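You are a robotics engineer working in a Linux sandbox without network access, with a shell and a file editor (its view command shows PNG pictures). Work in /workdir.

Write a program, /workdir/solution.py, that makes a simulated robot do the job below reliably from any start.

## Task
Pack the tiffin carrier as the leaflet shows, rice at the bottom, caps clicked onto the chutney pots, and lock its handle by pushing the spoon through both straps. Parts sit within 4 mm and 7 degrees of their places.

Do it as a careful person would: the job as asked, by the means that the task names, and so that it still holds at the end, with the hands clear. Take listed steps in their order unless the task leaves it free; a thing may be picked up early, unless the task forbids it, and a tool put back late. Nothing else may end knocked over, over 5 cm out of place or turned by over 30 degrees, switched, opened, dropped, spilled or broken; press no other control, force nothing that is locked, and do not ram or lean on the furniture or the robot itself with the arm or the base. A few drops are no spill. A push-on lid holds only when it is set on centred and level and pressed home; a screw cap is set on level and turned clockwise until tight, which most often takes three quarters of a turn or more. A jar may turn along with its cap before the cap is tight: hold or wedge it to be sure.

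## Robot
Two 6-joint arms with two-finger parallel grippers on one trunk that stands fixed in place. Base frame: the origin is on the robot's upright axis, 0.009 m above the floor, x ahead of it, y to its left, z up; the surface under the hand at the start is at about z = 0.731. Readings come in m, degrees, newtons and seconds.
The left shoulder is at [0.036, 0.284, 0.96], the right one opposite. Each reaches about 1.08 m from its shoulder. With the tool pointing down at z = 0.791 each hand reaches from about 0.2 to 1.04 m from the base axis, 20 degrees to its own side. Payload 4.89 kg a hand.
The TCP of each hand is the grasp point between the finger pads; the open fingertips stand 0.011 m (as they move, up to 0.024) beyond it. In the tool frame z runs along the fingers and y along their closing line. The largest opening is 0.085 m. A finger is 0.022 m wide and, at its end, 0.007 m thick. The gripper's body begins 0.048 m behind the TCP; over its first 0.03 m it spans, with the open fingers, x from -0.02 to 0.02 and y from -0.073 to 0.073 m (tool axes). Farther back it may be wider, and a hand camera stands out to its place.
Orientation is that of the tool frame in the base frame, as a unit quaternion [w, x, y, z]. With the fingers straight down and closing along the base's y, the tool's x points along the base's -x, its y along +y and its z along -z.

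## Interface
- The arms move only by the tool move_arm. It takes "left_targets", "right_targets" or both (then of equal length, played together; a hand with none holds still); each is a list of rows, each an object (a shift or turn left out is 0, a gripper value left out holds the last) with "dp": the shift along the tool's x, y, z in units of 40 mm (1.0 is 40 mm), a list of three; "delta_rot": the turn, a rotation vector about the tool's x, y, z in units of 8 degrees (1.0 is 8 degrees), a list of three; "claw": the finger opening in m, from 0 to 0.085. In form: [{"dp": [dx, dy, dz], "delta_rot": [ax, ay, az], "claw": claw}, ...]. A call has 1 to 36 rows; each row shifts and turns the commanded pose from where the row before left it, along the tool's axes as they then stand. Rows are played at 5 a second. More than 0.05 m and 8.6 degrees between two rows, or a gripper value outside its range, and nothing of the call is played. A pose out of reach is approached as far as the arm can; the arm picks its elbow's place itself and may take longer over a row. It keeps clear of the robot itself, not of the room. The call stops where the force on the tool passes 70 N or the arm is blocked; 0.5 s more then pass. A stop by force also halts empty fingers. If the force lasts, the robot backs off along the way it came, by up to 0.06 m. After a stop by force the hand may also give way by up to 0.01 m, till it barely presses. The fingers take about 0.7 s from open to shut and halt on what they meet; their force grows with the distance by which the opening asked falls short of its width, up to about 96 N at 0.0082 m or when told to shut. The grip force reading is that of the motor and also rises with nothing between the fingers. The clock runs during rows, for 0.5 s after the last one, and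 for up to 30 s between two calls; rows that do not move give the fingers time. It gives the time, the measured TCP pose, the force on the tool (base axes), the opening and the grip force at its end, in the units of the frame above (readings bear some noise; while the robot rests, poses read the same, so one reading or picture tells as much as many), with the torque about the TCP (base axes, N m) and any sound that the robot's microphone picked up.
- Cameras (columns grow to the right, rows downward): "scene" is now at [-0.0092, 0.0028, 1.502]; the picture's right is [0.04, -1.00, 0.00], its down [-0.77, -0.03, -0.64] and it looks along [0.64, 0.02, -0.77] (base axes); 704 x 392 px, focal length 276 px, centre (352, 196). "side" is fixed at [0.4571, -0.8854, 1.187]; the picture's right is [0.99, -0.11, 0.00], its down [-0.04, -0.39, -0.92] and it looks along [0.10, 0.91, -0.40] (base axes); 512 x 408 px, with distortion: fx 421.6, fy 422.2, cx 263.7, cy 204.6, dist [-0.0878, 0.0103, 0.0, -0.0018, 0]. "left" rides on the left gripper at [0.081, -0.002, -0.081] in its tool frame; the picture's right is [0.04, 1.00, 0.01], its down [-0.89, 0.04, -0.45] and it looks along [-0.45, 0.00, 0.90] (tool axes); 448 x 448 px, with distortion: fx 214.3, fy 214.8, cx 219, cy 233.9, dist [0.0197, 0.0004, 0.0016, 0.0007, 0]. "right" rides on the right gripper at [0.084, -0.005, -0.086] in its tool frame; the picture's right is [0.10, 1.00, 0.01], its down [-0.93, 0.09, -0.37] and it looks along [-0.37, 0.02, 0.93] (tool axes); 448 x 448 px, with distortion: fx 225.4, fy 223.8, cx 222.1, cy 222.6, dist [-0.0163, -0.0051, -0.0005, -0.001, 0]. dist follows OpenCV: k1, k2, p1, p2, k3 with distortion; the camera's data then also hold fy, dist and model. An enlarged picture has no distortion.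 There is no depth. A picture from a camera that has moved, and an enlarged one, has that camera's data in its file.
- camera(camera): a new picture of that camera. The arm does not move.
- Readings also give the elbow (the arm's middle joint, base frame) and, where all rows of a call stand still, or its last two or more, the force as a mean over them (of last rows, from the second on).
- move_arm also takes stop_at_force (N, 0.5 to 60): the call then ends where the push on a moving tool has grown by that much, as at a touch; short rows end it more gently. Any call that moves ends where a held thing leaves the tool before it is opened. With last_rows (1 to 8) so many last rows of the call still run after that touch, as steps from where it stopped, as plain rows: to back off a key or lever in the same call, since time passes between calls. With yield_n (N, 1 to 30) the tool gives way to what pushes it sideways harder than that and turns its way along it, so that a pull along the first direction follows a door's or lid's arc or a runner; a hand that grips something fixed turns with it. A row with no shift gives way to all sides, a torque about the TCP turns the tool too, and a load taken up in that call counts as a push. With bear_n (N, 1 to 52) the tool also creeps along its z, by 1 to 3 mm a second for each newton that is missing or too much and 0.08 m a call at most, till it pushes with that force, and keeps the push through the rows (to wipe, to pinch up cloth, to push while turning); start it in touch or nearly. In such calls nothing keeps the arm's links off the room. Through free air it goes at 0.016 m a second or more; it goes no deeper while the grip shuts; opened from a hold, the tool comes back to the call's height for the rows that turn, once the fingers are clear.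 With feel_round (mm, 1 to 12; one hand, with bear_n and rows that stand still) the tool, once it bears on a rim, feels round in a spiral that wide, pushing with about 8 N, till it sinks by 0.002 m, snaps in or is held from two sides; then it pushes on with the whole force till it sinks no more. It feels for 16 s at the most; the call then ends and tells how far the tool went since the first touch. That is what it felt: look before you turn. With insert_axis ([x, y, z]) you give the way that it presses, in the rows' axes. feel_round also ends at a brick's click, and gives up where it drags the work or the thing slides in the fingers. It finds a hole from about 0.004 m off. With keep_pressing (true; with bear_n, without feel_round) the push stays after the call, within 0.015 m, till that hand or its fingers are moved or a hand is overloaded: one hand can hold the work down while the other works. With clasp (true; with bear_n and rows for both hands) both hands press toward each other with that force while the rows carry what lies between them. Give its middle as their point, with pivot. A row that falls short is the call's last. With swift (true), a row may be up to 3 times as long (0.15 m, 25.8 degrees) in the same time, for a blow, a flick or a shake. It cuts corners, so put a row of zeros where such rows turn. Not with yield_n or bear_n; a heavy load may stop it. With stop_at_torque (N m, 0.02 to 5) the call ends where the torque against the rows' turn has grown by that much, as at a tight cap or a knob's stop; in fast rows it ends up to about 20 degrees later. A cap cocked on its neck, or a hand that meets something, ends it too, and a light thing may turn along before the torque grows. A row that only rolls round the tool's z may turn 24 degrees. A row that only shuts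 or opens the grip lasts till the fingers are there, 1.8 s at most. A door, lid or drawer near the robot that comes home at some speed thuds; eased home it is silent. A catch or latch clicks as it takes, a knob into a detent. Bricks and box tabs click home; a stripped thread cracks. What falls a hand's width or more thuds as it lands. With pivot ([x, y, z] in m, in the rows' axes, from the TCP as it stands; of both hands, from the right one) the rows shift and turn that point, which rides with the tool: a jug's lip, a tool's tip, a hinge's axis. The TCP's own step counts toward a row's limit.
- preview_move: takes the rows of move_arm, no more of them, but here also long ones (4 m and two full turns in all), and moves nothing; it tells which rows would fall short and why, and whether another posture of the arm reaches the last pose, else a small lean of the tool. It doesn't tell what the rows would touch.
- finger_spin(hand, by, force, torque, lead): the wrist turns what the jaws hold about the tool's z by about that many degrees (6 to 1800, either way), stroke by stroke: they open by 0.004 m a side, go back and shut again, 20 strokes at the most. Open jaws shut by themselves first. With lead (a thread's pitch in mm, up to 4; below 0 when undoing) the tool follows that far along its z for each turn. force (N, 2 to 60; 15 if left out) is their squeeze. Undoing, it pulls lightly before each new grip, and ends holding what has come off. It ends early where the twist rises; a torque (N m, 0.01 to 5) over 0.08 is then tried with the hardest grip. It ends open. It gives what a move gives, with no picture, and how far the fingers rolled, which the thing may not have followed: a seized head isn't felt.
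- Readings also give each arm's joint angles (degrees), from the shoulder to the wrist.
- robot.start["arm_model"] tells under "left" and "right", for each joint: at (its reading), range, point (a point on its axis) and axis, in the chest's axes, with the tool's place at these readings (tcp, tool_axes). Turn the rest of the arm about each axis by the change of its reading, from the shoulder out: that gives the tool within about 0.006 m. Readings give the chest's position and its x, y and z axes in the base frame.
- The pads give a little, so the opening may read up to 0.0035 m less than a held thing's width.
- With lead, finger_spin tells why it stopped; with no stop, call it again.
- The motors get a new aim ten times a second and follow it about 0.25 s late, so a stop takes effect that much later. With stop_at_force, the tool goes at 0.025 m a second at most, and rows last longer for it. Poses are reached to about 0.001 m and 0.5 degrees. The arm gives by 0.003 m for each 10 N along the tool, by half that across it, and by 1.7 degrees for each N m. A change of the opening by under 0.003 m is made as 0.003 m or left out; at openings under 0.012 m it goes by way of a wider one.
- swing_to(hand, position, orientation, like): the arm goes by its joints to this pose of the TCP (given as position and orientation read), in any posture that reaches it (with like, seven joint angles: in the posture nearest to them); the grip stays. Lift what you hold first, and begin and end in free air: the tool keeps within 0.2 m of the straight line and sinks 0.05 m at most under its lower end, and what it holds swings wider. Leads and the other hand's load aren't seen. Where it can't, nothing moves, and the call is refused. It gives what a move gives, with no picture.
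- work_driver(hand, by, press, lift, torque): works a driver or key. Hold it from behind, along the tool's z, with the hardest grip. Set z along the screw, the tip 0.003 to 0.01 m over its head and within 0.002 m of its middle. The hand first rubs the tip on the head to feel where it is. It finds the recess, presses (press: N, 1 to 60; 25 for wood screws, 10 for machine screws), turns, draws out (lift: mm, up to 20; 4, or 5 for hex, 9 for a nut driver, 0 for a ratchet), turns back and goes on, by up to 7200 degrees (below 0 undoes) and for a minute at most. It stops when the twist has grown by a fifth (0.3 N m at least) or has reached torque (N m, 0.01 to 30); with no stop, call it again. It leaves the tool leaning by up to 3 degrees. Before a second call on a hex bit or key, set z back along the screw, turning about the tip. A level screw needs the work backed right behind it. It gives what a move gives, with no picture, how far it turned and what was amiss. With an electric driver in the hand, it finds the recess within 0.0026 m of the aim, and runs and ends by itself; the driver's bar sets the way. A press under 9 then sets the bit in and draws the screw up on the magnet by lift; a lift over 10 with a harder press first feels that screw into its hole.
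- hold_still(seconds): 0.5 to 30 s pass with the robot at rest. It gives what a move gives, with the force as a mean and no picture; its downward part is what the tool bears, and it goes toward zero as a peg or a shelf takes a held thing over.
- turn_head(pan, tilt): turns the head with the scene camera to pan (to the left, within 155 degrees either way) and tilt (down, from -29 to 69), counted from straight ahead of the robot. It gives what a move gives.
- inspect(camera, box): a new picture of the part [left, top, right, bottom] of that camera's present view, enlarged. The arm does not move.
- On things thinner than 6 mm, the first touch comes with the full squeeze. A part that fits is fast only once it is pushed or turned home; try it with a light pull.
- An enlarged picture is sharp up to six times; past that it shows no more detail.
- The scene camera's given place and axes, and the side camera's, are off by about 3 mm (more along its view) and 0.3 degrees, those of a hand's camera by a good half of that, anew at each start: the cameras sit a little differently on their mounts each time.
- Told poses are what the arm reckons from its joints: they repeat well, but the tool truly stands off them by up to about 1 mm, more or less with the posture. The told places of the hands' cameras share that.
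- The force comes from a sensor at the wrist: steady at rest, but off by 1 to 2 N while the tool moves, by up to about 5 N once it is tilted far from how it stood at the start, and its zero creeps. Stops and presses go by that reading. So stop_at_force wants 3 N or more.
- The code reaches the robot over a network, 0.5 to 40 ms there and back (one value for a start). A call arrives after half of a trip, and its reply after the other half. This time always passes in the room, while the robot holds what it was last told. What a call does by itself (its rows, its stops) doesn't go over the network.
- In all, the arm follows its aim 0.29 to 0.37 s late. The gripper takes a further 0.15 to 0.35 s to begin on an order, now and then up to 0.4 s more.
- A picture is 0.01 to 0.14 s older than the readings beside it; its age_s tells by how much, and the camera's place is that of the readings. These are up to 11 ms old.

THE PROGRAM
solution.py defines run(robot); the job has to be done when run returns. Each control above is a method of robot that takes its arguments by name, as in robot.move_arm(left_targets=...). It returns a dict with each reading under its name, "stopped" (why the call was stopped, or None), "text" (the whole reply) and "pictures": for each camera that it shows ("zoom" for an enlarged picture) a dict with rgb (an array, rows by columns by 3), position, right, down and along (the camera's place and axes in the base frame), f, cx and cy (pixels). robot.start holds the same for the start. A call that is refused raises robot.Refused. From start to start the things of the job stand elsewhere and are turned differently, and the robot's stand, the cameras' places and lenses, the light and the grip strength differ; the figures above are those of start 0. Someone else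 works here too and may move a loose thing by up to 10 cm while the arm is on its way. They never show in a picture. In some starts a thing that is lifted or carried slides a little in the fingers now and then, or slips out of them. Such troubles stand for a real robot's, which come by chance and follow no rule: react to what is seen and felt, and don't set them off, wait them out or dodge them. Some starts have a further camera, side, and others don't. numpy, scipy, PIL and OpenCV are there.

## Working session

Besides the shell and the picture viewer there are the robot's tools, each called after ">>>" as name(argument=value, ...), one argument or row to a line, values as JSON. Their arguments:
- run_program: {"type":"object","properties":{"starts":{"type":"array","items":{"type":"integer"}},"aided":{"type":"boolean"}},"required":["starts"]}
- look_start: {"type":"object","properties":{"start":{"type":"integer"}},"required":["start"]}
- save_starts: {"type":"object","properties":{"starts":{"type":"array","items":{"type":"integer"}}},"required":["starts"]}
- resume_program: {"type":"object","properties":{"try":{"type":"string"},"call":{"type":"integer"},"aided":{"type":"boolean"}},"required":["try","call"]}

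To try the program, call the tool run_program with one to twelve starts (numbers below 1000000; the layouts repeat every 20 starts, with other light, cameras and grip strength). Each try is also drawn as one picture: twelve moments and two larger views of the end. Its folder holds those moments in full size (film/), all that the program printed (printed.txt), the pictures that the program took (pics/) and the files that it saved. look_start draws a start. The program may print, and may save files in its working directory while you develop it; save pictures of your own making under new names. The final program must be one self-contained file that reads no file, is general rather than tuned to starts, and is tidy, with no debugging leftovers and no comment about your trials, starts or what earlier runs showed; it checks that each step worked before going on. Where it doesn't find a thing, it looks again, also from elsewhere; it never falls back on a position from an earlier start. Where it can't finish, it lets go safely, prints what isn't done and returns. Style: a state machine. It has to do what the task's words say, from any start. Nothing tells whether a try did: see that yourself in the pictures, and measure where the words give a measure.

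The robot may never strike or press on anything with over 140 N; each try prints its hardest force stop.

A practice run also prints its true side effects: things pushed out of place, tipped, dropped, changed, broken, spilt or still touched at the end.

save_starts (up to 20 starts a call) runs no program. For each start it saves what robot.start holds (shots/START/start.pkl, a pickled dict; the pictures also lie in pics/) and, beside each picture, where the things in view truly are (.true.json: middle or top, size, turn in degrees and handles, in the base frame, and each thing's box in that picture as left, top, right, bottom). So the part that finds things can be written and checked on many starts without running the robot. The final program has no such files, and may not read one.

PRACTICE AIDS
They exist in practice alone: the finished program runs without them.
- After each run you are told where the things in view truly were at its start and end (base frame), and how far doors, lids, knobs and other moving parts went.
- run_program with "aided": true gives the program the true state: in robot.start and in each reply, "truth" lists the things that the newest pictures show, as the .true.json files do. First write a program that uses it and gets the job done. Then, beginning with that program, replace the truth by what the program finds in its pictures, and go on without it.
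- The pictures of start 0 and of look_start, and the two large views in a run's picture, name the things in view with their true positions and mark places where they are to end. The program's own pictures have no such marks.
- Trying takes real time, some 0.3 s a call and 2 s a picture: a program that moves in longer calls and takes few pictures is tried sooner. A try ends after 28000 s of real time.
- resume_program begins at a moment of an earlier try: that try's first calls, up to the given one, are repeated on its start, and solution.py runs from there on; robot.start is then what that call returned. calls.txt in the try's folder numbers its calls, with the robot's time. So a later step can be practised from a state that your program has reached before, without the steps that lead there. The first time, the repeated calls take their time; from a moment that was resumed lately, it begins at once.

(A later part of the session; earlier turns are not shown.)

```bash
cd /workdir && cat src/g_arm.py
```

```text
# -------------------------------------------------------------------------------------------------------- arms

class Arm:
    """One arm with its gripper and camera. While the other arm helps it to carry, both move as one."""

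    ROW_SHIFT, ROW_TURN, ROWS_A_SECOND, ROWS_A_CALL = 40.0, 8.0, 5, 36
    ROOM_LEFT, ROOM_RIGHT = 535.0, 720.0    # how far the bench runs on beside the carrier
    BERTH = 170.0                           # how far camera and wrist stay from the other, parked hand
    ABREAST = 80.0                          # how far the left wrist stays left of the right one when both carry

    def __init__(self, robot, name):
        self.robot, self.name = robot, name
        self.side = 1 if name == "left" else -1
        self.reading = robot.start
        self.goal = self.pose
        self.row_axes = self.pose.axes
        self.camera = Camera(robot, name, self.pose)

        model = robot.start["arm_model"][name]
        joints, axes = 1000 * np.array(model["point"]), np.array(model["axis"])
        self.shoulder = joints[0] + 1000 * np.array(robot.start["chest position"])
        self.span = sum(np.linalg.norm(np.cross(joints[b] - joints[a], axes[1])) for a, b in ((1, 3), (3, 4)))
        self.wrist_aside = (joints[5] - joints[0]) @ axes[1]
        self.wrist_link = abs((joints[6] - joints[5]) @ axes[5])
        self.wrist = -UP * abs((1000 * np.array(model["tcp"]) - joints[5]) @ axes[6])
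        self.parking = down().moved(self.shoulder + (440, self.wrist_aside, 220))
        self.neighbour = self.parking.p * (1, -1, 1)
        self.board = turn(z=90)
        self.other = None
        self.helpers = {}       # the arm that helps, with its tool's pose in this tool's frame
        self.margin = 0.0       # how much it keeps in hand of its reach and of its room
        self.clicked = False

    # ---- readings

    @property
    def pose(self):
        w, x, y, z = self.reading[self.name + "_orientation"]
        axes = Rotation.from_quat([x, y, z, w]).as_matrix()
        return Pose(1000 * np.array(self.reading[self.name + "_position"]), axes)

    @property
    def opening(self):
        return min(1000 * self.reading[self.name + "_gripper_width"], WIDE_OPEN)

    @property
    def squeeze(self):
        return self.reading[self.name + "_grip_force"]

    @property
    def touched(self):
        return "force" in str(self.reading["stopped"])

    @property
    def mishap(self):
        if "left the tool" in str(self.reading["stopped"]):
            return Trouble("it slipped")
        return Trouble(f"the {self.name} arm did not get where it was sent")

    # ---- reach

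    @property
    def team(self):
        return {self: Pose(), **self.helpers}

    def hands(self, tool):
        """Each arm that goes along to a tool pose, with the pose of its own tool."""
        return {arm: tool @ offset for arm, offset in self.team.items()}

    def helped_by(self, helpers):
        """A stand-in for this arm to plan with, which leaves a margin for the load to shift."""
        arm = copy(self)
        arm.helpers, arm.margin = helpers, 12.0
        return arm

    def posture(self, tool):
        """The arm's heading at a tool pose, the tool's turn against that, and where the forearm ends."""
        wrist = tool @ self.wrist - self.shoulder
        heading = np.arctan2(wrist[1], wrist[0]) - np.arcsin(np.clip(self.wrist_aside / np.hypot(*wrist[:2]), -1, 1))
        across = np.array([-np.sin(heading), np.cos(heading), 0])
        joint = wrist - self.wrist_link * unit(np.cross(tool.axes[:, 2], across)) - self.wrist_aside * across
        return np.degrees(heading), wrap((tool @ turn(y=180)).yaw - np.degrees(heading)), joint

    def yaw(self, tool):
        """The tool's turn about the upright, counted the way round that the wrist turns."""
        return sum(self.posture(tool)[:2])

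    def leeway(self, tool):
        """How far a pose lies within the joints' ranges and keeps the arm off the walls."""
        _, twist, joint = self.posture(tool)
        aside = (self.board.inverse() @ (self.shoulder + joint))[0]
        return min(2 * (155 - abs(twist)), np.hypot(*joint[:2]) - 130, self.span - 12 - np.linalg.norm(joint),
                   self.ROOM_LEFT - aside, self.ROOM_RIGHT + aside)

    def reaches(self, tool):
        """Whether a pose is in range and keeps the arms off each other."""
        hands = self.hands(tool).items()
        if self.helpers:
            room = (sum(arm.side * (pose @ arm.wrist)[1] for arm, pose in hands) - self.ABREAST) / 2
        else:
            gaps = tool @ [self.camera.mount.p, self.wrist] - self.neighbour
            room = np.hypot(apart(gaps, 0), np.minimum(gaps[:, 2], 0)).min() - self.BERTH
        return room > self.margin and all(arm.leeway(pose) > self.margin for arm, pose in hands)

    def strain(self, tool):
        """A cost that grows as the hand leans, above all sideways, where the wrist's axes fall into line."""
        across = turn(z=self.posture(tool)[0]).axes[:, 1]
        sideways = abs(tool.axes[:, 2] @ across)
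        wound_up = tool.axes[:, 0] @ unit(np.cross(tool.axes[:, 2], across))
        if tool.axes[2, 2] > 0.2 or sideways > 0.82 or wound_up > 0.75 or self.leeway(tool) < 20:
            return np.inf
        return (1 + tool.axes[2, 2]) ** 2 + sideways ** 4 + 0.1 * wound_up

    def lowest(self, tool):
        """The height of the underside of hand and wrist."""
        forearm = self.shoulder + self.posture(tool)[2]
        return min(lowest_point(tool, 10), (tool @ self.wrist)[2] - 70, forearm[2] - 70)

    def turns_as_one(self, start, end):
        """Whether the wrists of both hands can turn the same way round from one pose to another."""
        return np.ptp([arm.yaw(end @ offset) - arm.yaw(start @ offset) for arm, offset in self.team.items()]) < 180

    def drawn_in(self, pose):
        """The pose, moved level towards the parking place until it is within reach."""
        inward = unit(sum(arm.parking.p - pose.p for arm in self.team) * (1, 1, 0))
        return next(filter(self.reaches, (pose.moved(way * inward) for way in range(0, 200, 10))), pose)

    # ---- moves

    def steps(self, start, end, speed):
        """Poses along a straight line, one a row, turning the way round that the wrist allows."""
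        yaws = self.yaw(start), self.yaw(end)
        leans = [(down(yaw).inverse() @ pose).rotation for pose, yaw in zip((start, end), yaws)]
        swing = abs(yaws[1] - yaws[0]) + np.linalg.norm(leans[1] - leans[0])
        count = int(max(np.linalg.norm(end.p - start.p) * self.ROWS_A_SECOND / speed,
                        swing * len(self.team) / self.ROW_TURN)) + 1
        line = np.linspace(np.r_[start.p, leans[0], yaws[0]], np.r_[end.p, leans[1], yaws[1]], count + 1)
        return [(down(at[6]) @ turn(*at[3:6])).moved(at[:3]) for at in line[1:]]

    def row_to(self, pose, opening):
        """The row that takes the goal to a pose. The robot rounds each row, so the next makes up for that."""
        step = np.round((pose.p - self.goal.p) @ self.row_axes, 1)
        twist = np.round((self.goal.inverse() @ pose).rotation, 2)
        self.goal = self.goal.moved(self.row_axes @ step) @ turn(*twist)
        self.row_axes = self.row_axes @ turn(*twist).axes
        row = {"dp": (step / self.ROW_SHIFT).tolist(), "delta_rot": (twist / self.ROW_TURN).tolist()}
        return row if opening is None else {**row, "claw": float(np.clip(opening, 0, WIDE_OPEN)) / 1000}

    def play(self, *rows, **options):
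        """Plays a list of rows, or one for each hand, and tells whether they ran to their end."""
        targets = {arm.name + "_targets": own for arm, own in zip(self.team, cycle(rows))}
        reading = self.robot.move_arm(**targets, **options)
        for arm in self.team:
            arm.reading = reading
        self.clicked |= "snap" in reading["text"].partition("heard:")[2]
        return not reading["stopped"] and "out of reach" not in reading["text"]

    def catch_up(self):
        """Lets the next rows count from where the hands truly are."""
        for arm in self.team:
            arm.goal = Pose(arm.pose.p, arm.goal.axes)

    def try_move(self, *poses, speed=200.0, opening=None, rest=1, **options):
        """Moves through the poses and tells whether the hand got there."""
        path = [self.goal]
        for pose in poses:
            path += self.steps(path[-1], pose, speed)
        path += path[-1:] * rest
        for first in range(1, len(path), self.ROWS_A_CALL):
            rows = [[arm.row_to(pose @ offset, opening) for pose in path[first:first + self.ROWS_A_CALL]]
                    for arm, offset in self.team.items()]
            if not self.play(*rows, **options):
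                for arm, own in zip(self.team, rows):
                    if np.abs([row["delta_rot"] for row in own]).sum() * self.ROW_TURN > 0.2 or not self.touched:
                        arm.goal, arm.row_axes = arm.pose, arm.pose.axes
                self.catch_up()
                return False
        return True

    def move(self, *poses, **options):
        """Moves through the poses into free air, and makes sure by the reading that the hand is there."""
        for way in (poses, poses[-1:], poses[-1:]):
            if not self.try_move(*way, **options):
                break
            if all(np.linalg.norm(arm.pose.p - arm.goal.p) < 4 for arm in self.team):
                return
            self.catch_up()
        raise self.mishap

    def travel(self, pose, speed=200.0, **options):
        """Moves through free air on a way that stays within reach."""
        self.move(*map(self.drawn_in, self.steps(self.goal, pose, speed)[:-1]), pose, speed=speed, **options)

    def settle(self, pose):
        """Goes to a pose close by, making up for what the arm stands off its goal."""
        for arm in self.team:
            arm.goal = arm.pose
        self.move(pose, speed=60, rest=2)

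    def feel(self, pose, force, speed=20.0, near=0.0):
        """Moves until the hand meets something that doesn't give; returns how far short of the pose it is."""
        short = np.inf
        while not self.try_move(pose, speed=speed, stop_at_force=force):
            before, short = short, np.linalg.norm(pose.p - self.pose.p)
            if not self.touched:
                raise self.mishap
            if short < near or short > before - 0.7:
                return short
        return 0.0

    def standing_off(self, tool, helping):
        """A helping hand's pose, moved away from this hand's."""
        return helping.moved(70 * unit((helping @ self.wrist - tool @ self.wrist) * (1, 1, 0)))

    def join(self, helper, offset, tool, opening):
        """Brings both hands from their parking places to a pose, first the one on whose side of the bench it is."""
        self.travel(self.parking)
        stations = {self: tool, helper: helper.drawn_in(self.standing_off(tool, tool @ offset))}
        for arm in sorted(stations, key=lambda arm: apart(arm.parking.p, tool.p)):
            arm.travel(stations[arm], opening=opening)
        helper.move(tool @ offset, speed=80)
        self.helpers = {helper: offset}

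    def part_ways(self):
        helpers, self.helpers = self.helpers, {}
        for helper in helpers:
            helper.move(helper.drawn_in(self.standing_off(self.goal, helper.goal)), speed=80)
            helper.travel(helper.parking)

    # ---- fingers and camera

    def claw(self, opening):
        self.play([{"claw": float(np.clip(opening, 0, WIDE_OPEN)) / 1000}, {}, {}])

    def pinches(self):
        """Whether the fingers press on something. A light touch takes several readings to tell."""
        forces = [] if self.reading["stopped"] else [self.squeeze]
        while len(forces) < 3 and sum(forces) < 1.05:
            self.play([{}])
            forces.append(self.squeeze)
        return sum(forces) > 1.05 and any(arm.opening > 1.5 for arm in self.team)

    def spans(self, width):
        return all(abs(arm.opening - width) < min(4.5, 0.7 * width) for arm in self.team)

    def view(self, point, radius):
        return self.camera.view(point, radius, self.pose, self.opening)

    def viewpoint(self, point, direction, distance, yaw):
        """The pose whose camera sees a point, clear of the fingers, from a direction."""
        direction = unit(np.array(direction, float))
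        lean = turn(*np.degrees(np.arccos(direction[2])) * unit(np.cross(UP, direction)))
        return (lean @ down(yaw, 8)).moved(point + distance * direction) @ Pose(-self.camera.mount.p)
```

```bash
cd /workdir && sed -n 1,330p src/i_job.py
```

```text
# ----------------------------------------------------------------------------------------------------- the job

class State(Enum):
    SURVEY = auto()
    CALIBRATE = auto()
    CHOOSE = auto()
    SEARCH = auto()
    LOOK = auto()
    PLAN = auto()
    TAKE = auto()
    HAND_OVER = auto()
    AIM = auto()
    PLACE = auto()
    THREAD = auto()
    SET_ASIDE = auto()
    PRESS = auto()
    CHECK = auto()
    RECOVER = auto()
    FINISH = auto()


class Grip(Enum):
    GOOD = auto()
    POOR = "it has shifted in the fingers"
    LOST = "it slipped out of the fingers"


SURFACE_GUESS = 740.0
TROUBLES_A_STEP = 12
DODGES = np.r_[circle(0, 0, 1), circle(1.5, 0, 4), circle(2.8, 0, 8)]   # where to try next when a part catches
SPOON_LEGS = (138, 3.5), (24, 20), (0, 3.5)     # how far the spoon has yet to go after each push, and its speed
CALIBRATION_VIEWS = [((0, 0, 1), 270, 0), ((-0.5, 0, 1), 290, 0), ((0, -0.5, 1), 300, -90), ((0.35, 0, 1), 290, -45),
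                     ((0, 0.5, 1), 300, 0), ((-0.2, 0, 1), 280, 90), ((0, 0, 1), 430, 45)]


class Packer:
    """The state machine. Each state is the method of its name, which returns the next state or raises Trouble."""

    def __init__(self, robot):
        self.robot = robot
        self.head = Camera(robot, "scene")
        self.arms = [Arm(robot, "left"), Arm(robot, "right")]
        self.arms[1].other, self.arms[0].other = self.arms
        self.bench = None
        self.packed = {}        # the parts in place, by the name of their step
        self.troubles = 0       # in the present step
        self.part = None        # the part at work,
        self.seat = None        # where it is going,
        self.visit = None       # how the hand gets to it or to its seat,
        self.held = None        # and its pose in the tool frame while it is gripped
        self.way_out = []       # the poses that lead the hand back to the safe height

    def run(self, state=State.SURVEY):
        while state:
            try:
                state = getattr(self, state.name.lower())()
            except (Trouble, self.robot.Refused) as trouble:
                print(f"{self.step.name if self.step else 'end'}: {trouble}")
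                self.troubles += 1
                state = state is not State.FINISH and (State.RECOVER if self.troubles < TROUBLES_A_STEP else State.FINISH)
        undone = [step.name for step in STEPS if step.name not in self.packed]
        print("Not done: " + ", ".join(undone) if undone else "The tiffin carrier is packed and locked.")

    # ---- states

    def survey(self):
        """Finds the frame, the leaflet and the loose parts roughly, from afar."""
        for arm in self.arms:
            arm.move(arm.parking)
        for eye, y in product([self.head] + self.arms, (0, 250, -250)):
            sights = [(eye.view(middle, 180), middle, (170, 200)) for middle in lattice((520, 800), y, SURFACE_GUESS)]
            frame = best_of(find for sight, scale in product(sights, span(0.9, 1.16, 0.02))
                            for find in recognise(FRAME, *sight, scale))
            if frame:
                break
        else:
            raise Trouble("the frame is nowhere to be seen")
        self.bench = bench = Bench(frame.pose, frame.scale)
        behind = bench.board @ (0, -170, 0)
        leaflet = best_of(recognise(LEAFLET, self.head.view(behind, 230), behind, (100, 170), 1.0))
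        bench.parts.append(Part(LEAFLET, leaflet.pose if leaflet else Pose(behind), loose=False))
        self.move_in()
        bench.notice(self.head_sights())
        return State.CALIBRATE

    def calibrate(self):
        """Learns how each hand's camera sits, and the size of the parts, from views round a tin."""
        bench, scales, frame_views = self.bench, [], []
        for arm in self.arms:
            self.use(arm)
            tins = [part for part in bench.loose() if part.kind in TINS]
            if not tins:
                raise Trouble("no tin is to be seen")
            tin = min(tins, key=lambda part: apart(part.pose.p, arm.shoulder))
            views = [self.views(self.middle(tin), 95, [direction], distance, yaw)[0]
                     for direction, distance, yaw in CALIBRATION_VIEWS]
            found = measure_mount(views, tin.pose, bench.scale)
            if found.quality < 0.5:
                raise Trouble(f"the views of the {arm.name} camera don't agree")
            arm.camera.correction = arm.camera.correction @ found.correction
            scales.append(found.scale)
            bench.anchor(Pose((*bench.board.p[:2], found.pose.p[2]), bench.board.axes), np.mean(scales))
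            frame_views += self.stereo(Part(FRAME, bench.board.raised(60)), 130)
        found = measure(FRAME, frame_views, bench.board, bench.scale, 30)
        if found.quality < 0.4:
            raise Trouble("the frame isn't where it seemed to be")
        bench.anchor(found.pose, bench.scale)
        self.move_in()
        self.packed["frame"] = bench.frame
        return State.CHOOSE

    def choose(self):
        if not self.step:
            return State.FINISH
        parts = self.bench.loose(self.step.kind)
        if not parts:
            return State.SEARCH
        self.part = min(parts, key=lambda part: (not self.bench.in_carrier(part.pose.p), part.tries))
        self.part.tries += 1
        return State.LOOK

    def search(self):
        """Looks for a missing part from afar, then from close by: all over the bench, and on top of other parts."""
        bench, kind = self.bench, self.step.kind
        self.travel(self.arm.parking)
        bench.notice(self.head_sights())
        for sight in self.sweep(bench.board @ lattice((400, 150, -150, -400), (-150, 30, 210), 0), (140, 170)):
            bench.notice([sight])
            if kind is HANDLE:
                bench.notice_stray(TOPPLED_HANDLE, sight)
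        tops = [part.pose.p + 10 * UP for part in bench.loose() if part.kind in (*TINS, LID) and kind is not IDLI]
        for sight in self.sweep([np.r_[bench.board.p[:2], self.true_seat().p[2] + 5], *tops], (70, 90)):
            bench.notice_stray(kind, sight)
        if not bench.loose(kind):
            raise Trouble("it is nowhere to be seen")
        return State.CHOOSE

    def look(self):
        """Measures the part and its neighbours."""
        bench, part = self.bench, self.part
        self.use(self.arms[bool(bench.aside(part.pose.p) < 0) or part.kind is SPOON])
        if part.kind.small and bench.in_carrier(part.pose.p):
            self.look_into_carrier()
        views = self.stereo(part, part.kind.radius / 2 + 100)
        bench.notice([(view, np.r_[part.pose.p[:2], bench.board.p[2]], (120, 120)) for view in views])
        for other in bench.loose():
            if apart(other.pose.p, part.pose.p) < other.kind.radius / 2 + part.kind.radius / 2 + 85:
                if bench.in_carrier(other.pose.p):
                    guess = other.pose.raised(self.true_seat().p[2] - other.pose.p[2])
                    found = measure(other.kind.on_any_ground, views, guess, bench.scale, seated=True)
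                else:
                    found = measure(other.kind, views, other.pose, bench.scale)
                likely = other is part or abs(found.pose.p[2] - other.pose.p[2]) < 16
                likely = likely and bench.vacant(found.pose.p, other) and not mistaken(other.kind, views, found)
                if found.quality > 0.45 and likely:
                    other.pose = found.pose
                elif other is part:
                    bench.parts.remove(part)
        if part not in bench.parts:
            raise Trouble("it isn't where it was last seen")
        part.kind = as_it_lies(part.kind, views, part.pose, bench)
        return self.accept() if self.sits_right() and not part.kind.lie else State.PLAN

    def plan(self):
        """Chooses hand and grip, or both hands for a tin. What no grip gets to its seat goes to a free spot first."""
        bench, part = self.bench, self.part
        pairs = [self.arms, self.arms[::-1]] if part.kind in TINS else []
        singles = [(arm, None) for arm in self.arms if arm.side * bench.aside(part.pose.p) > -200]
        for self.seat, teams in product([self.true_seat()] + bench.free_spots(part), (pairs, singles)):
            visits = {arm: visit for arm, helper in teams if (visit := plan_take(arm, bench, part, self.seat, helper))}
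            if visits:
                self.use(min(visits, key=lambda arm: visits[arm].cost + 0.15 * (arm is not self.arm)))
                self.visit = visits[self.arm]
                return State.TAKE
        raise Trouble("no hand can get at it")

    def take(self):
        arm, part, hold, scale = self.arm, self.part, HOLDS[self.part.kind], self.bench.scale
        grip = part.pose.inverse() @ self.visit.goal
        part.grasps += (self.visit.goal,)
        opening = hold.width * scale + OPEN_TO_TAKE
        for helper, offset in self.visit.helpers.items():
            arm.join(helper, offset, self.visit.top, opening)
        self.approach(self.visit, opening)
        view = arm.view(self.middle(part), part.kind.radius * scale + 15)
        found = fit(part.kind, [view], part.pose, scale, (1, 1, 1, 0, 0, 0.5 * bool(part.kind.period)))
        if found.quality < 0.4:
            raise Trouble("it has moved")
        part.pose = found.pose
        if part.kind is SPOON:
            self.bench.rests = self.bench.rests or part.pose
        goal = part.pose @ grip
        arm.settle(goal.moved(0.7 * LIFT))
        if arm.feel(goal.raised(-hold.dip), 4, speed=12, near=3 + hold.dip) > 3 + hold.dip:
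            raise Trouble("the fingers met something")
        self.close_on(arm, hold)
        error = arm.pose.inverse() @ goal
        self.held = turn(y=error.rotation[1]).moved(error.p * (1, 0, 1)) @ grip.inverse()
        if part.kind is SPOON and part.pose.p[2] > self.bench.board.p[2] + TIN_HEIGHT:
            self.way_out = [pose.moved(part.pose.axes[:, 0] * SPOON_STROKE * scale) for pose in (goal, self.way_out[1])]
        if arm.feel(self.way_out[0], 9 if part.kind in TINS else 5, speed=25):
            self.let_go(OPEN_TO_TAKE)
            self.way_out = [aloft(arm, self.bench, arm.goal)]
            raise Trouble("it doesn't come free")
        self.way_out.pop(0)
        self.measure_load()
        self.withdraw()
        if part.kind.lie:
            return State.HAND_OVER
        return State.AIM if self.bench.in_carrier(self.seat.p) else State.SET_ASIDE

    def hand_over(self):
        """Passes a part that was picked up as it had fallen to the other hand, which takes it the right way up."""
        giver, taker, part, scale = self.arm, self.arm.other, self.part, self.bench.scale
        visit, hold = plan_hand_over(giver, self.bench, part, self.held.inverse()), HOLDS[part.kind.proper]
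        if not visit:
            return State.SET_ASIDE
        grip = self.held.inverse() @ visit.helpers[taker]
        ways = {giver: way_to_meeting(giver, visit.goal), taker: way_to_meeting(taker, visit.goal @ self.held @ grip)}
        giver.move(ways[giver][0], speed=100)
        self.way_out = ways[giver][::-1]
        giver.move(*ways[giver], visit.goal, speed=100, rest=2)
        self.measure_load()
        taker.move(ways[taker][0], opening=hold.width * scale + OPEN_TO_TAKE)
        try:
            goal = giver.pose @ self.held @ grip
            taker.move(*ways[taker], rest=2)
            taker.settle(goal @ shift(z=-35))
            if taker.feel(goal, 4, speed=12, near=3) > 3:
                raise Trouble("the other hand's fingers met something")
            self.close_on(taker, hold)
            held = taker.pose.inverse() @ giver.pose @ self.held @ part.kind.lie.scaled(scale)
            self.let_go(5)
            self.arm, self.held, part.kind, self.way_out = taker, held, part.kind.proper, ways[taker][::-1]
        finally:
            idle = self.arm.other
            idle.move(*ways[idle][::-1], speed=60)
            idle.travel(idle.parking)
        self.withdraw()
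        self.measure_load()
        return State.AIM

    def aim(self):
        """Measures the seat with the hand turned as it will be there, so that the camera's errors cancel."""
        arm, bench = self.arm, self.bench
        if not self.find_way_in():
            return State.SET_ASIDE
        base = self.packed[self.step.base]
        base = Part(STRAPS, base.pose) if self.part.kind is HANDLE else base
        tool = Pose(axes=self.visit.goal.axes)
        ahead, views = np.arcsin(tool.axes[2, 0]) / (5 if self.part.kind is SPOON else 2) + 0.05, []
        for side in (0.25, -0.25):
            back = tool @ unit(np.array([np.sin(ahead), side, -np.cos(ahead)]))
            pose = tool.moved(self.middle(base) + 200 * back) @ Pose(-arm.camera.mount.p)
            pose = pose.moved(back * (aloft(arm, bench, pose, self.load).p[2] - pose.p[2]) / back[2])
            self.travel(arm.drawn_in(aloft(arm, bench, pose, self.load)), rest=2)
            views.append(arm.view(self.middle(base), 125 if base.kind is FRAME else base.kind.radius * 1.2 + 20))
        self.measure_load()
        self.remeasure(base, views)
        if not self.find_way_in():
            return State.SET_ASIDE
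        return State.THREAD if self.part.kind is SPOON else State.PLACE

    def place(self):
        arm, hold = self.arm, HOLDS[self.part.kind]
        self.approach(self.visit)
        arm.settle(self.visit.hover)
        self.land(self.visit, hold)
        self.part.pose = self.visit.rest.levelled()
        self.let_go(hold.play)
        self.withdraw()
        return State.CHECK

    def thread(self):
        """Pushes the spoon through one strap after the other, lined up before each with the head's camera."""
        arm, seat, scale = self.arm, self.seat, self.bench.scale
        self.approach(self.visit)
        neck, misses = shift(x=58 * scale), 0
        for _ in range(30):
            to_go = self.measure_spoon()
            if abs(to_go) < 1.3:
                self.part.pose = seat
                self.let_go(HOLDS[SPOON].play)
                self.withdraw()
                return State.CHECK
            aside, up, _ = DODGES[misses % len(DODGES)] / 2.7
            aim = seat @ neck @ turn(0, up, aside) @ neck.inverse() @ self.held.inverse()
            stop, speed = next(leg for leg in SPOON_LEGS if leg[0] < max(to_go - 5, 1))
            back = scale * seat.axes[:, 0]
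            arm.settle(aim.moved(to_go * back))
            self.way_out[0] = aim.moved(SPOON_STROKE * back)
            if not arm.try_move(aim.moved(stop * back), speed=speed, stop_at_force=3):
                arm.move(arm.goal.moved(5 * back), speed=20, rest=2)
                misses += 1
        raise Trouble("it doesn't go through the straps")

    def set_aside(self):
        self.put_down()
        raise Trouble("it was set aside for a better grip")

    def check(self):
        """Looks whether the part sits where the leaflet has it."""
        part, scale = self.part, self.bench.scale
        views = self.look_into_carrier() if part.kind.small else self.close_ups(part)
        if part.kind is SPOON:
            self.remeasure(self.packed["handle"], views)
        found = measure(part.kind.on_any_ground, views, self.true_seat(), scale, 12, twist=6, seated=True)
        if found.quality < 0.4 or mistaken(part.kind, views, found):
            raise Trouble("it isn't to be seen in its place")
        part.pose = found.pose
        if not self.sits_right():
            raise Trouble("it doesn't sit right")
        return self.accept()

    def press(self):
        """Presses a cap with the fingertips, harder and harder, until it clicks."""
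        for arm in sorted(self.arms, key=lambda arm: arm is not self.arm):
            if visit := plan_press(arm, self.bench, self.part):
                break
        else:
            raise Trouble("no hand can press it")
        self.use(arm)
        self.approach(visit, 0)
        arm.feel(visit.goal.raised(-4), 3, speed=7, near=8)
        for force in (20, 35, 52):
            if not self.clicked:
                arm.play([{}] * 10, bear_n=force)
```

```bash
cd /workdir && sed -n 330,600p src/i_job.py
```

```text
                arm.play([{}] * 10, bear_n=force)
        arm.catch_up()
        if not self.clicked:
            raise Trouble("it didn't click")
        self.tick_off()
        self.withdraw()
        self.look_into_carrier()
        return State.CHOOSE

    def recover(self):
        """Brings the hand back to the safe height, and goes on with the part or looks for it anew."""
        grip = self.get_clear()
        if not self.packed:
            return State.SURVEY
        if not self.held:
            return State.CHOOSE
        if grip is Grip.GOOD and self.troubles % 3:
            return State.HAND_OVER if self.part.kind.lie else State.AIM
        return State.SET_ASIDE

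    def finish(self):
        """Sets down what is still held, and takes the hand away."""
        self.get_clear()
        if self.held:
            self.put_down()
        self.travel(self.arm.parking)

    # ---- what is being done

    @property
    def step(self):
        """The next step. A part that already lies in the carrier goes to the nearest of its kind's free seats."""
        undone, part = [step for step in STEPS if step.name not in self.packed], self.part
        if undone and part and part.loose and part.kind is undone[0].kind and self.bench.in_carrier(part.pose.p):
            return min((step for step in undone if step.kind is part.kind),
                       key=lambda step: apart(self.true_seat(step).p, part.pose.p))
        return undone[0] if undone else None

    @property
    def load(self):
        return self.held @ (self.bench.scale * self.part.kind.solid)

    def middle(self, part):
        return part.pose @ (UP * part.kind.level * self.bench.scale)

    def true_seat(self, step=None):
        step = step or self.step
        return self.packed[step.base].pose.levelled() @ step.seat.scaled(self.bench.scale)

    @property
    def clicked(self):
        return any(arm.clicked for arm in self.arms)

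    def sits_right(self):
        if self.part.kind is CAP and self.clicked and self.bench.in_carrier(self.part.pose.p):
            return True
        error = self.true_seat().inverse() @ self.part.pose
        return np.linalg.norm(error.p) < 4 and error.tilt < (7 if self.part.kind.small else 2)

    def accept(self):
        return State.PRESS if self.part.kind is CAP else self.tick_off()

    def find_way_in(self):
        self.seat = self.true_seat()
        self.visit = plan_release(self.arm, self.bench, self.part, self.seat, self.held.inverse())
        return self.visit

    def tick_off(self):
        self.part.loose = False
        self.packed[self.step.name] = self.part
        self.troubles = 0
        for arm in self.arms:
            arm.clicked = False
        return State.CHOOSE

    # ---- seeing

    def head_sights(self):
        middles = self.bench.board @ lattice((370, 0, -370), (-130, 170), 0)
        return [(self.head.view(middle, 180), middle, (170, 210)) for middle in middles]

    def sweep(self, places, extent):
        """Sights of one place after the other, as long as the part that is due is missing."""
        for place in places:
            if not self.bench.loose(self.step.kind):
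                self.use(self.arms[bool(self.bench.aside(place) < 0)])
                yield self.views(place, extent[1] + 30, [UP], 400)[0], place, extent

    def views(self, point, radius, directions, distance=300, yaw=None):
        views = []
        for pose in vantages(self.arm, self.bench, point, directions, distance, yaw):
            self.travel(pose, rest=2)
            views.append(self.arm.view(point, radius))
        return views

    def stereo(self, part, radius, spread=0.28):
        """Two views from above, past the carrier's sides; after each trouble from somewhat elsewhere."""
        point, board = self.middle(part), self.bench.board
        outward = board.axes[:, 0] if self.bench.in_carrier(point) else point - board.p
        outward = part.pose.axes[:, 0] if part.kind.proper is SPOON else outward
        change = (0, 25, -25)[self.troubles % 3]
        across = turn(z=change) @ (spread * unit(np.cross(UP, outward)))
        return self.views(point, radius, [UP + across, UP - across], 260, self.arm.yaw(self.arm.goal) + 2 * change)

    def close_ups(self, part):
        return self.stereo(part, part.kind.radius * self.bench.scale + 15, spread=0.2 if part.kind.small or part.kind in TINS else 0.28)

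    def look_into_carrier(self):
        """Views of the top tin, which is measured anew in them."""
        tin = [part for part in self.packed.values() if part.kind in TINS][-1]
        views = self.close_ups(tin)
        self.remeasure(tin, views)
        return views

    def remeasure(self, part, views):
        """Brings a part of the carrier, and what lies in it, up to date: the stack shifts a little as it grows."""
        scale, frame = self.bench.scale, self.bench.frame
        kind = SEATED_HANDLE if part.kind is HANDLE else part.kind.on_any_ground
        guesses = [part.pose]
        if kind is not STRAPS:
            guesses.append(triangulate(kind, views, part.pose, scale, 12, height_known=True))
        slack = 3, 3, {FRAME: 0, STRAPS: 0, SEATED_HANDLE: 0.2}.get(kind, 3), 0, 0, 1.5 * bool(kind.period)
        found = refit(kind, views, guesses, scale, slack)
        if found.quality < 0.3:
            raise Trouble(f"the {part.kind.name} isn't to be seen in its place")
        for content in self.bench.contents(part):
            content.pose = found.pose @ part.pose.inverse() @ content.pose
        part.pose = found.pose
        if kind in TINS:
            centred = Pose((*part.pose.p[:2], frame.pose.p[2]), part.pose.axes)
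            found = refit(STRAPS, views, [frame.pose, centred], scale, (2, 1, 0, 0, 0, 1))
        if kind in (*TINS, STRAPS) and found.quality > 0.5:
            frame.pose = found.pose

    def judge_grip(self):
        """Sees how the part sits in the fingers, if it still does. The grip on soft food is too light to go by."""
        arm, kind, scale = self.arm, self.part.kind, self.bench.scale
        view = arm.view(arm.pose @ self.held @ (UP * kind.level * scale), 1.3 * kind.radius * scale + 5)
        found = measure_held(kind, [view], arm.pose, self.held, scale, len(arm.team))
        if found.quality > 0.58:
            self.held = arm.pose.inverse() @ found.pose
        if not (found.quality > 0.45 and HOLDS[kind].soft or arm.pinches()):
            return Grip.LOST
        return Grip.GOOD if found.quality > 0.3 and arm.spans(HOLDS[kind].width * scale) else Grip.POOR

    def measure_spoon(self):
        """Sees how the spoon lies against the handle; returns how far it has yet to go."""
        arm, scale = self.arm, self.bench.scale
        if not arm.pinches():
            raise Trouble(Grip.LOST.value)
        view = self.head.view(self.seat @ (70, 0, 0), 115)
        found = sight_spoon(view, self.packed["handle"].pose, arm.pose @ self.held, scale)
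        held = arm.pose.inverse() @ found.pose
        if found.quality > 0.45 and np.linalg.norm(held @ (BOWL_AT * scale, 0, 0) - PADS.p) < 20:
            self.held = held
        return (self.seat.inverse() @ arm.pose @ self.held).p[0] / scale

    def measure_load(self):
        if (grip := self.judge_grip()) is not Grip.GOOD:
            raise Trouble(grip.value)

    # ---- moving

    def move_in(self):
        """Tells the arms where the bench is, and parks them beside the carrier."""
        board = self.bench.board
        for arm in self.arms:
            beside, arm.neighbour = board @ lattice((330 * arm.side, -330 * arm.side), board.p[0] - 420, 440)
            arm.board, arm.parking = board, down().moved(beside)
            arm.move(arm.parking)

    def use(self, arm):
        if arm is not self.arm:
            self.travel(self.arm.parking)
            self.arm = arm

    def travel(self, pose, **options):
        self.arm.travel(pose, 140 if self.held else 200, **options)

    def approach(self, visit, opening=None):
        self.travel(visit.top, opening=opening)
        self.way_out = [visit.top]
        self.arm.move(visit.hover, speed=100, rest=2)
        self.way_out = [visit.hover, visit.top]

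    def withdraw(self):
        while self.way_out:
            self.arm.move(self.way_out[0], speed=50 if len(self.way_out) > 1 else 120)
            self.way_out.pop(0)
        if not self.held:
            self.arm.part_ways()

    def close_on(self, arm, hold):
        """Closes in two goes, as fast fingers dent.

        Jaws that are sent a millimetre past their first touch press hard, so soft food is felt for in small steps.
        """
        width = hold.width * self.bench.scale
        for tighter in 0.2 * self.part.slips + 0.35 * np.arange(10 if hold.soft else 1):
            opening = width - hold.squeeze - tighter
            if width > 12:
                arm.claw(max(opening + 3.2, width + 1.3 - tighter))
            arm.claw(opening)
            if arm.pinches() and arm.spans(width):
                return
        arm.claw(width + OPEN_TO_TAKE)
        raise Trouble("the fingers didn't get hold of it")

    def let_go(self, play):
        """Opens no wider than need be, so that the pads guide what drops."""
        self.held = None
        for wider in (0, 3):
            self.arm.claw(HOLDS[self.part.kind].width * self.bench.scale + play + wider)
            if self.arm.squeeze < 1.2:
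                break

    def land(self, visit, hold):
        """Feels the way into the seat, making up for what the part slides in the fingers.

        Where the part catches on an edge, it tries again a little to the side.
        """
        arm, back = self.arm, unit(visit.way)
        across = unit(np.cross(back, (1, 0, 0)))
        dodges = DODGES @ [across, np.cross(back, across), back]
        aim, load, misses = visit.goal, self.load, 0
        for _ in dodges:
            self.measure_load()
            if np.linalg.norm(self.load - load, axis=1).max() > 2:
                aim, load, misses = visit.rest @ self.held.inverse(), self.load, 0
                if np.linalg.norm((aim.inverse() @ visit.goal).rotation) > 4:
                    raise Trouble("it has turned in the fingers")
            goal = aim.moved(dodges[misses])
            arm.move(goal.moved(back * (back @ (arm.goal.p - goal.p))), speed=20)
            short = arm.feel(goal.moved(-hold.beyond * back), 4, speed=7, near=hold.near + hold.beyond) - hold.beyond
            if hold.beyond and not arm.touched:
                raise Trouble("it finds nothing to rest on")
            if short < hold.near:
                return
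            arm.move(goal.moved((short + 3) * back), speed=20, rest=2)
            misses += 1
        raise Trouble("it doesn't go into its place")

    def put_down(self):
        """Sets the part on a free spot, feeling all the way down, as it may hang lower than it should."""
        arm, bench, part = self.arm, self.bench, self.part
        visit = plan_put_down(arm, bench, part, self.held)
        self.travel(visit.top)
        self.way_out = [visit.top]
        if not arm.feel(visit.goal.raised(20), 4, speed=25):
            arm.feel(visit.goal.raised(-HOLDS[part.kind].beyond), 4, speed=7, near=12)
        part.pose = visit.rest.levelled()
        self.let_go(HOLDS[part.kind].play)
        self.withdraw()

    def get_clear(self):
        """Withdraws the hand, and tells how it holds the part, if it held it."""
        grip = self.held and self.judge_grip()
        if grip is Grip.LOST:
            fallen = (self.arm.pose @ self.held).levelled()
            level = self.true_seat() if self.bench.in_carrier(fallen.p) else self.bench.board
            self.part.pose = fallen.raised(level.p[2] - fallen.p[2])
            self.part.slips += 1
            self.let_go(HOLDS[self.part.kind].play)
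        self.withdraw()
        return grip


def run(robot):
    Packer(robot).run()
```

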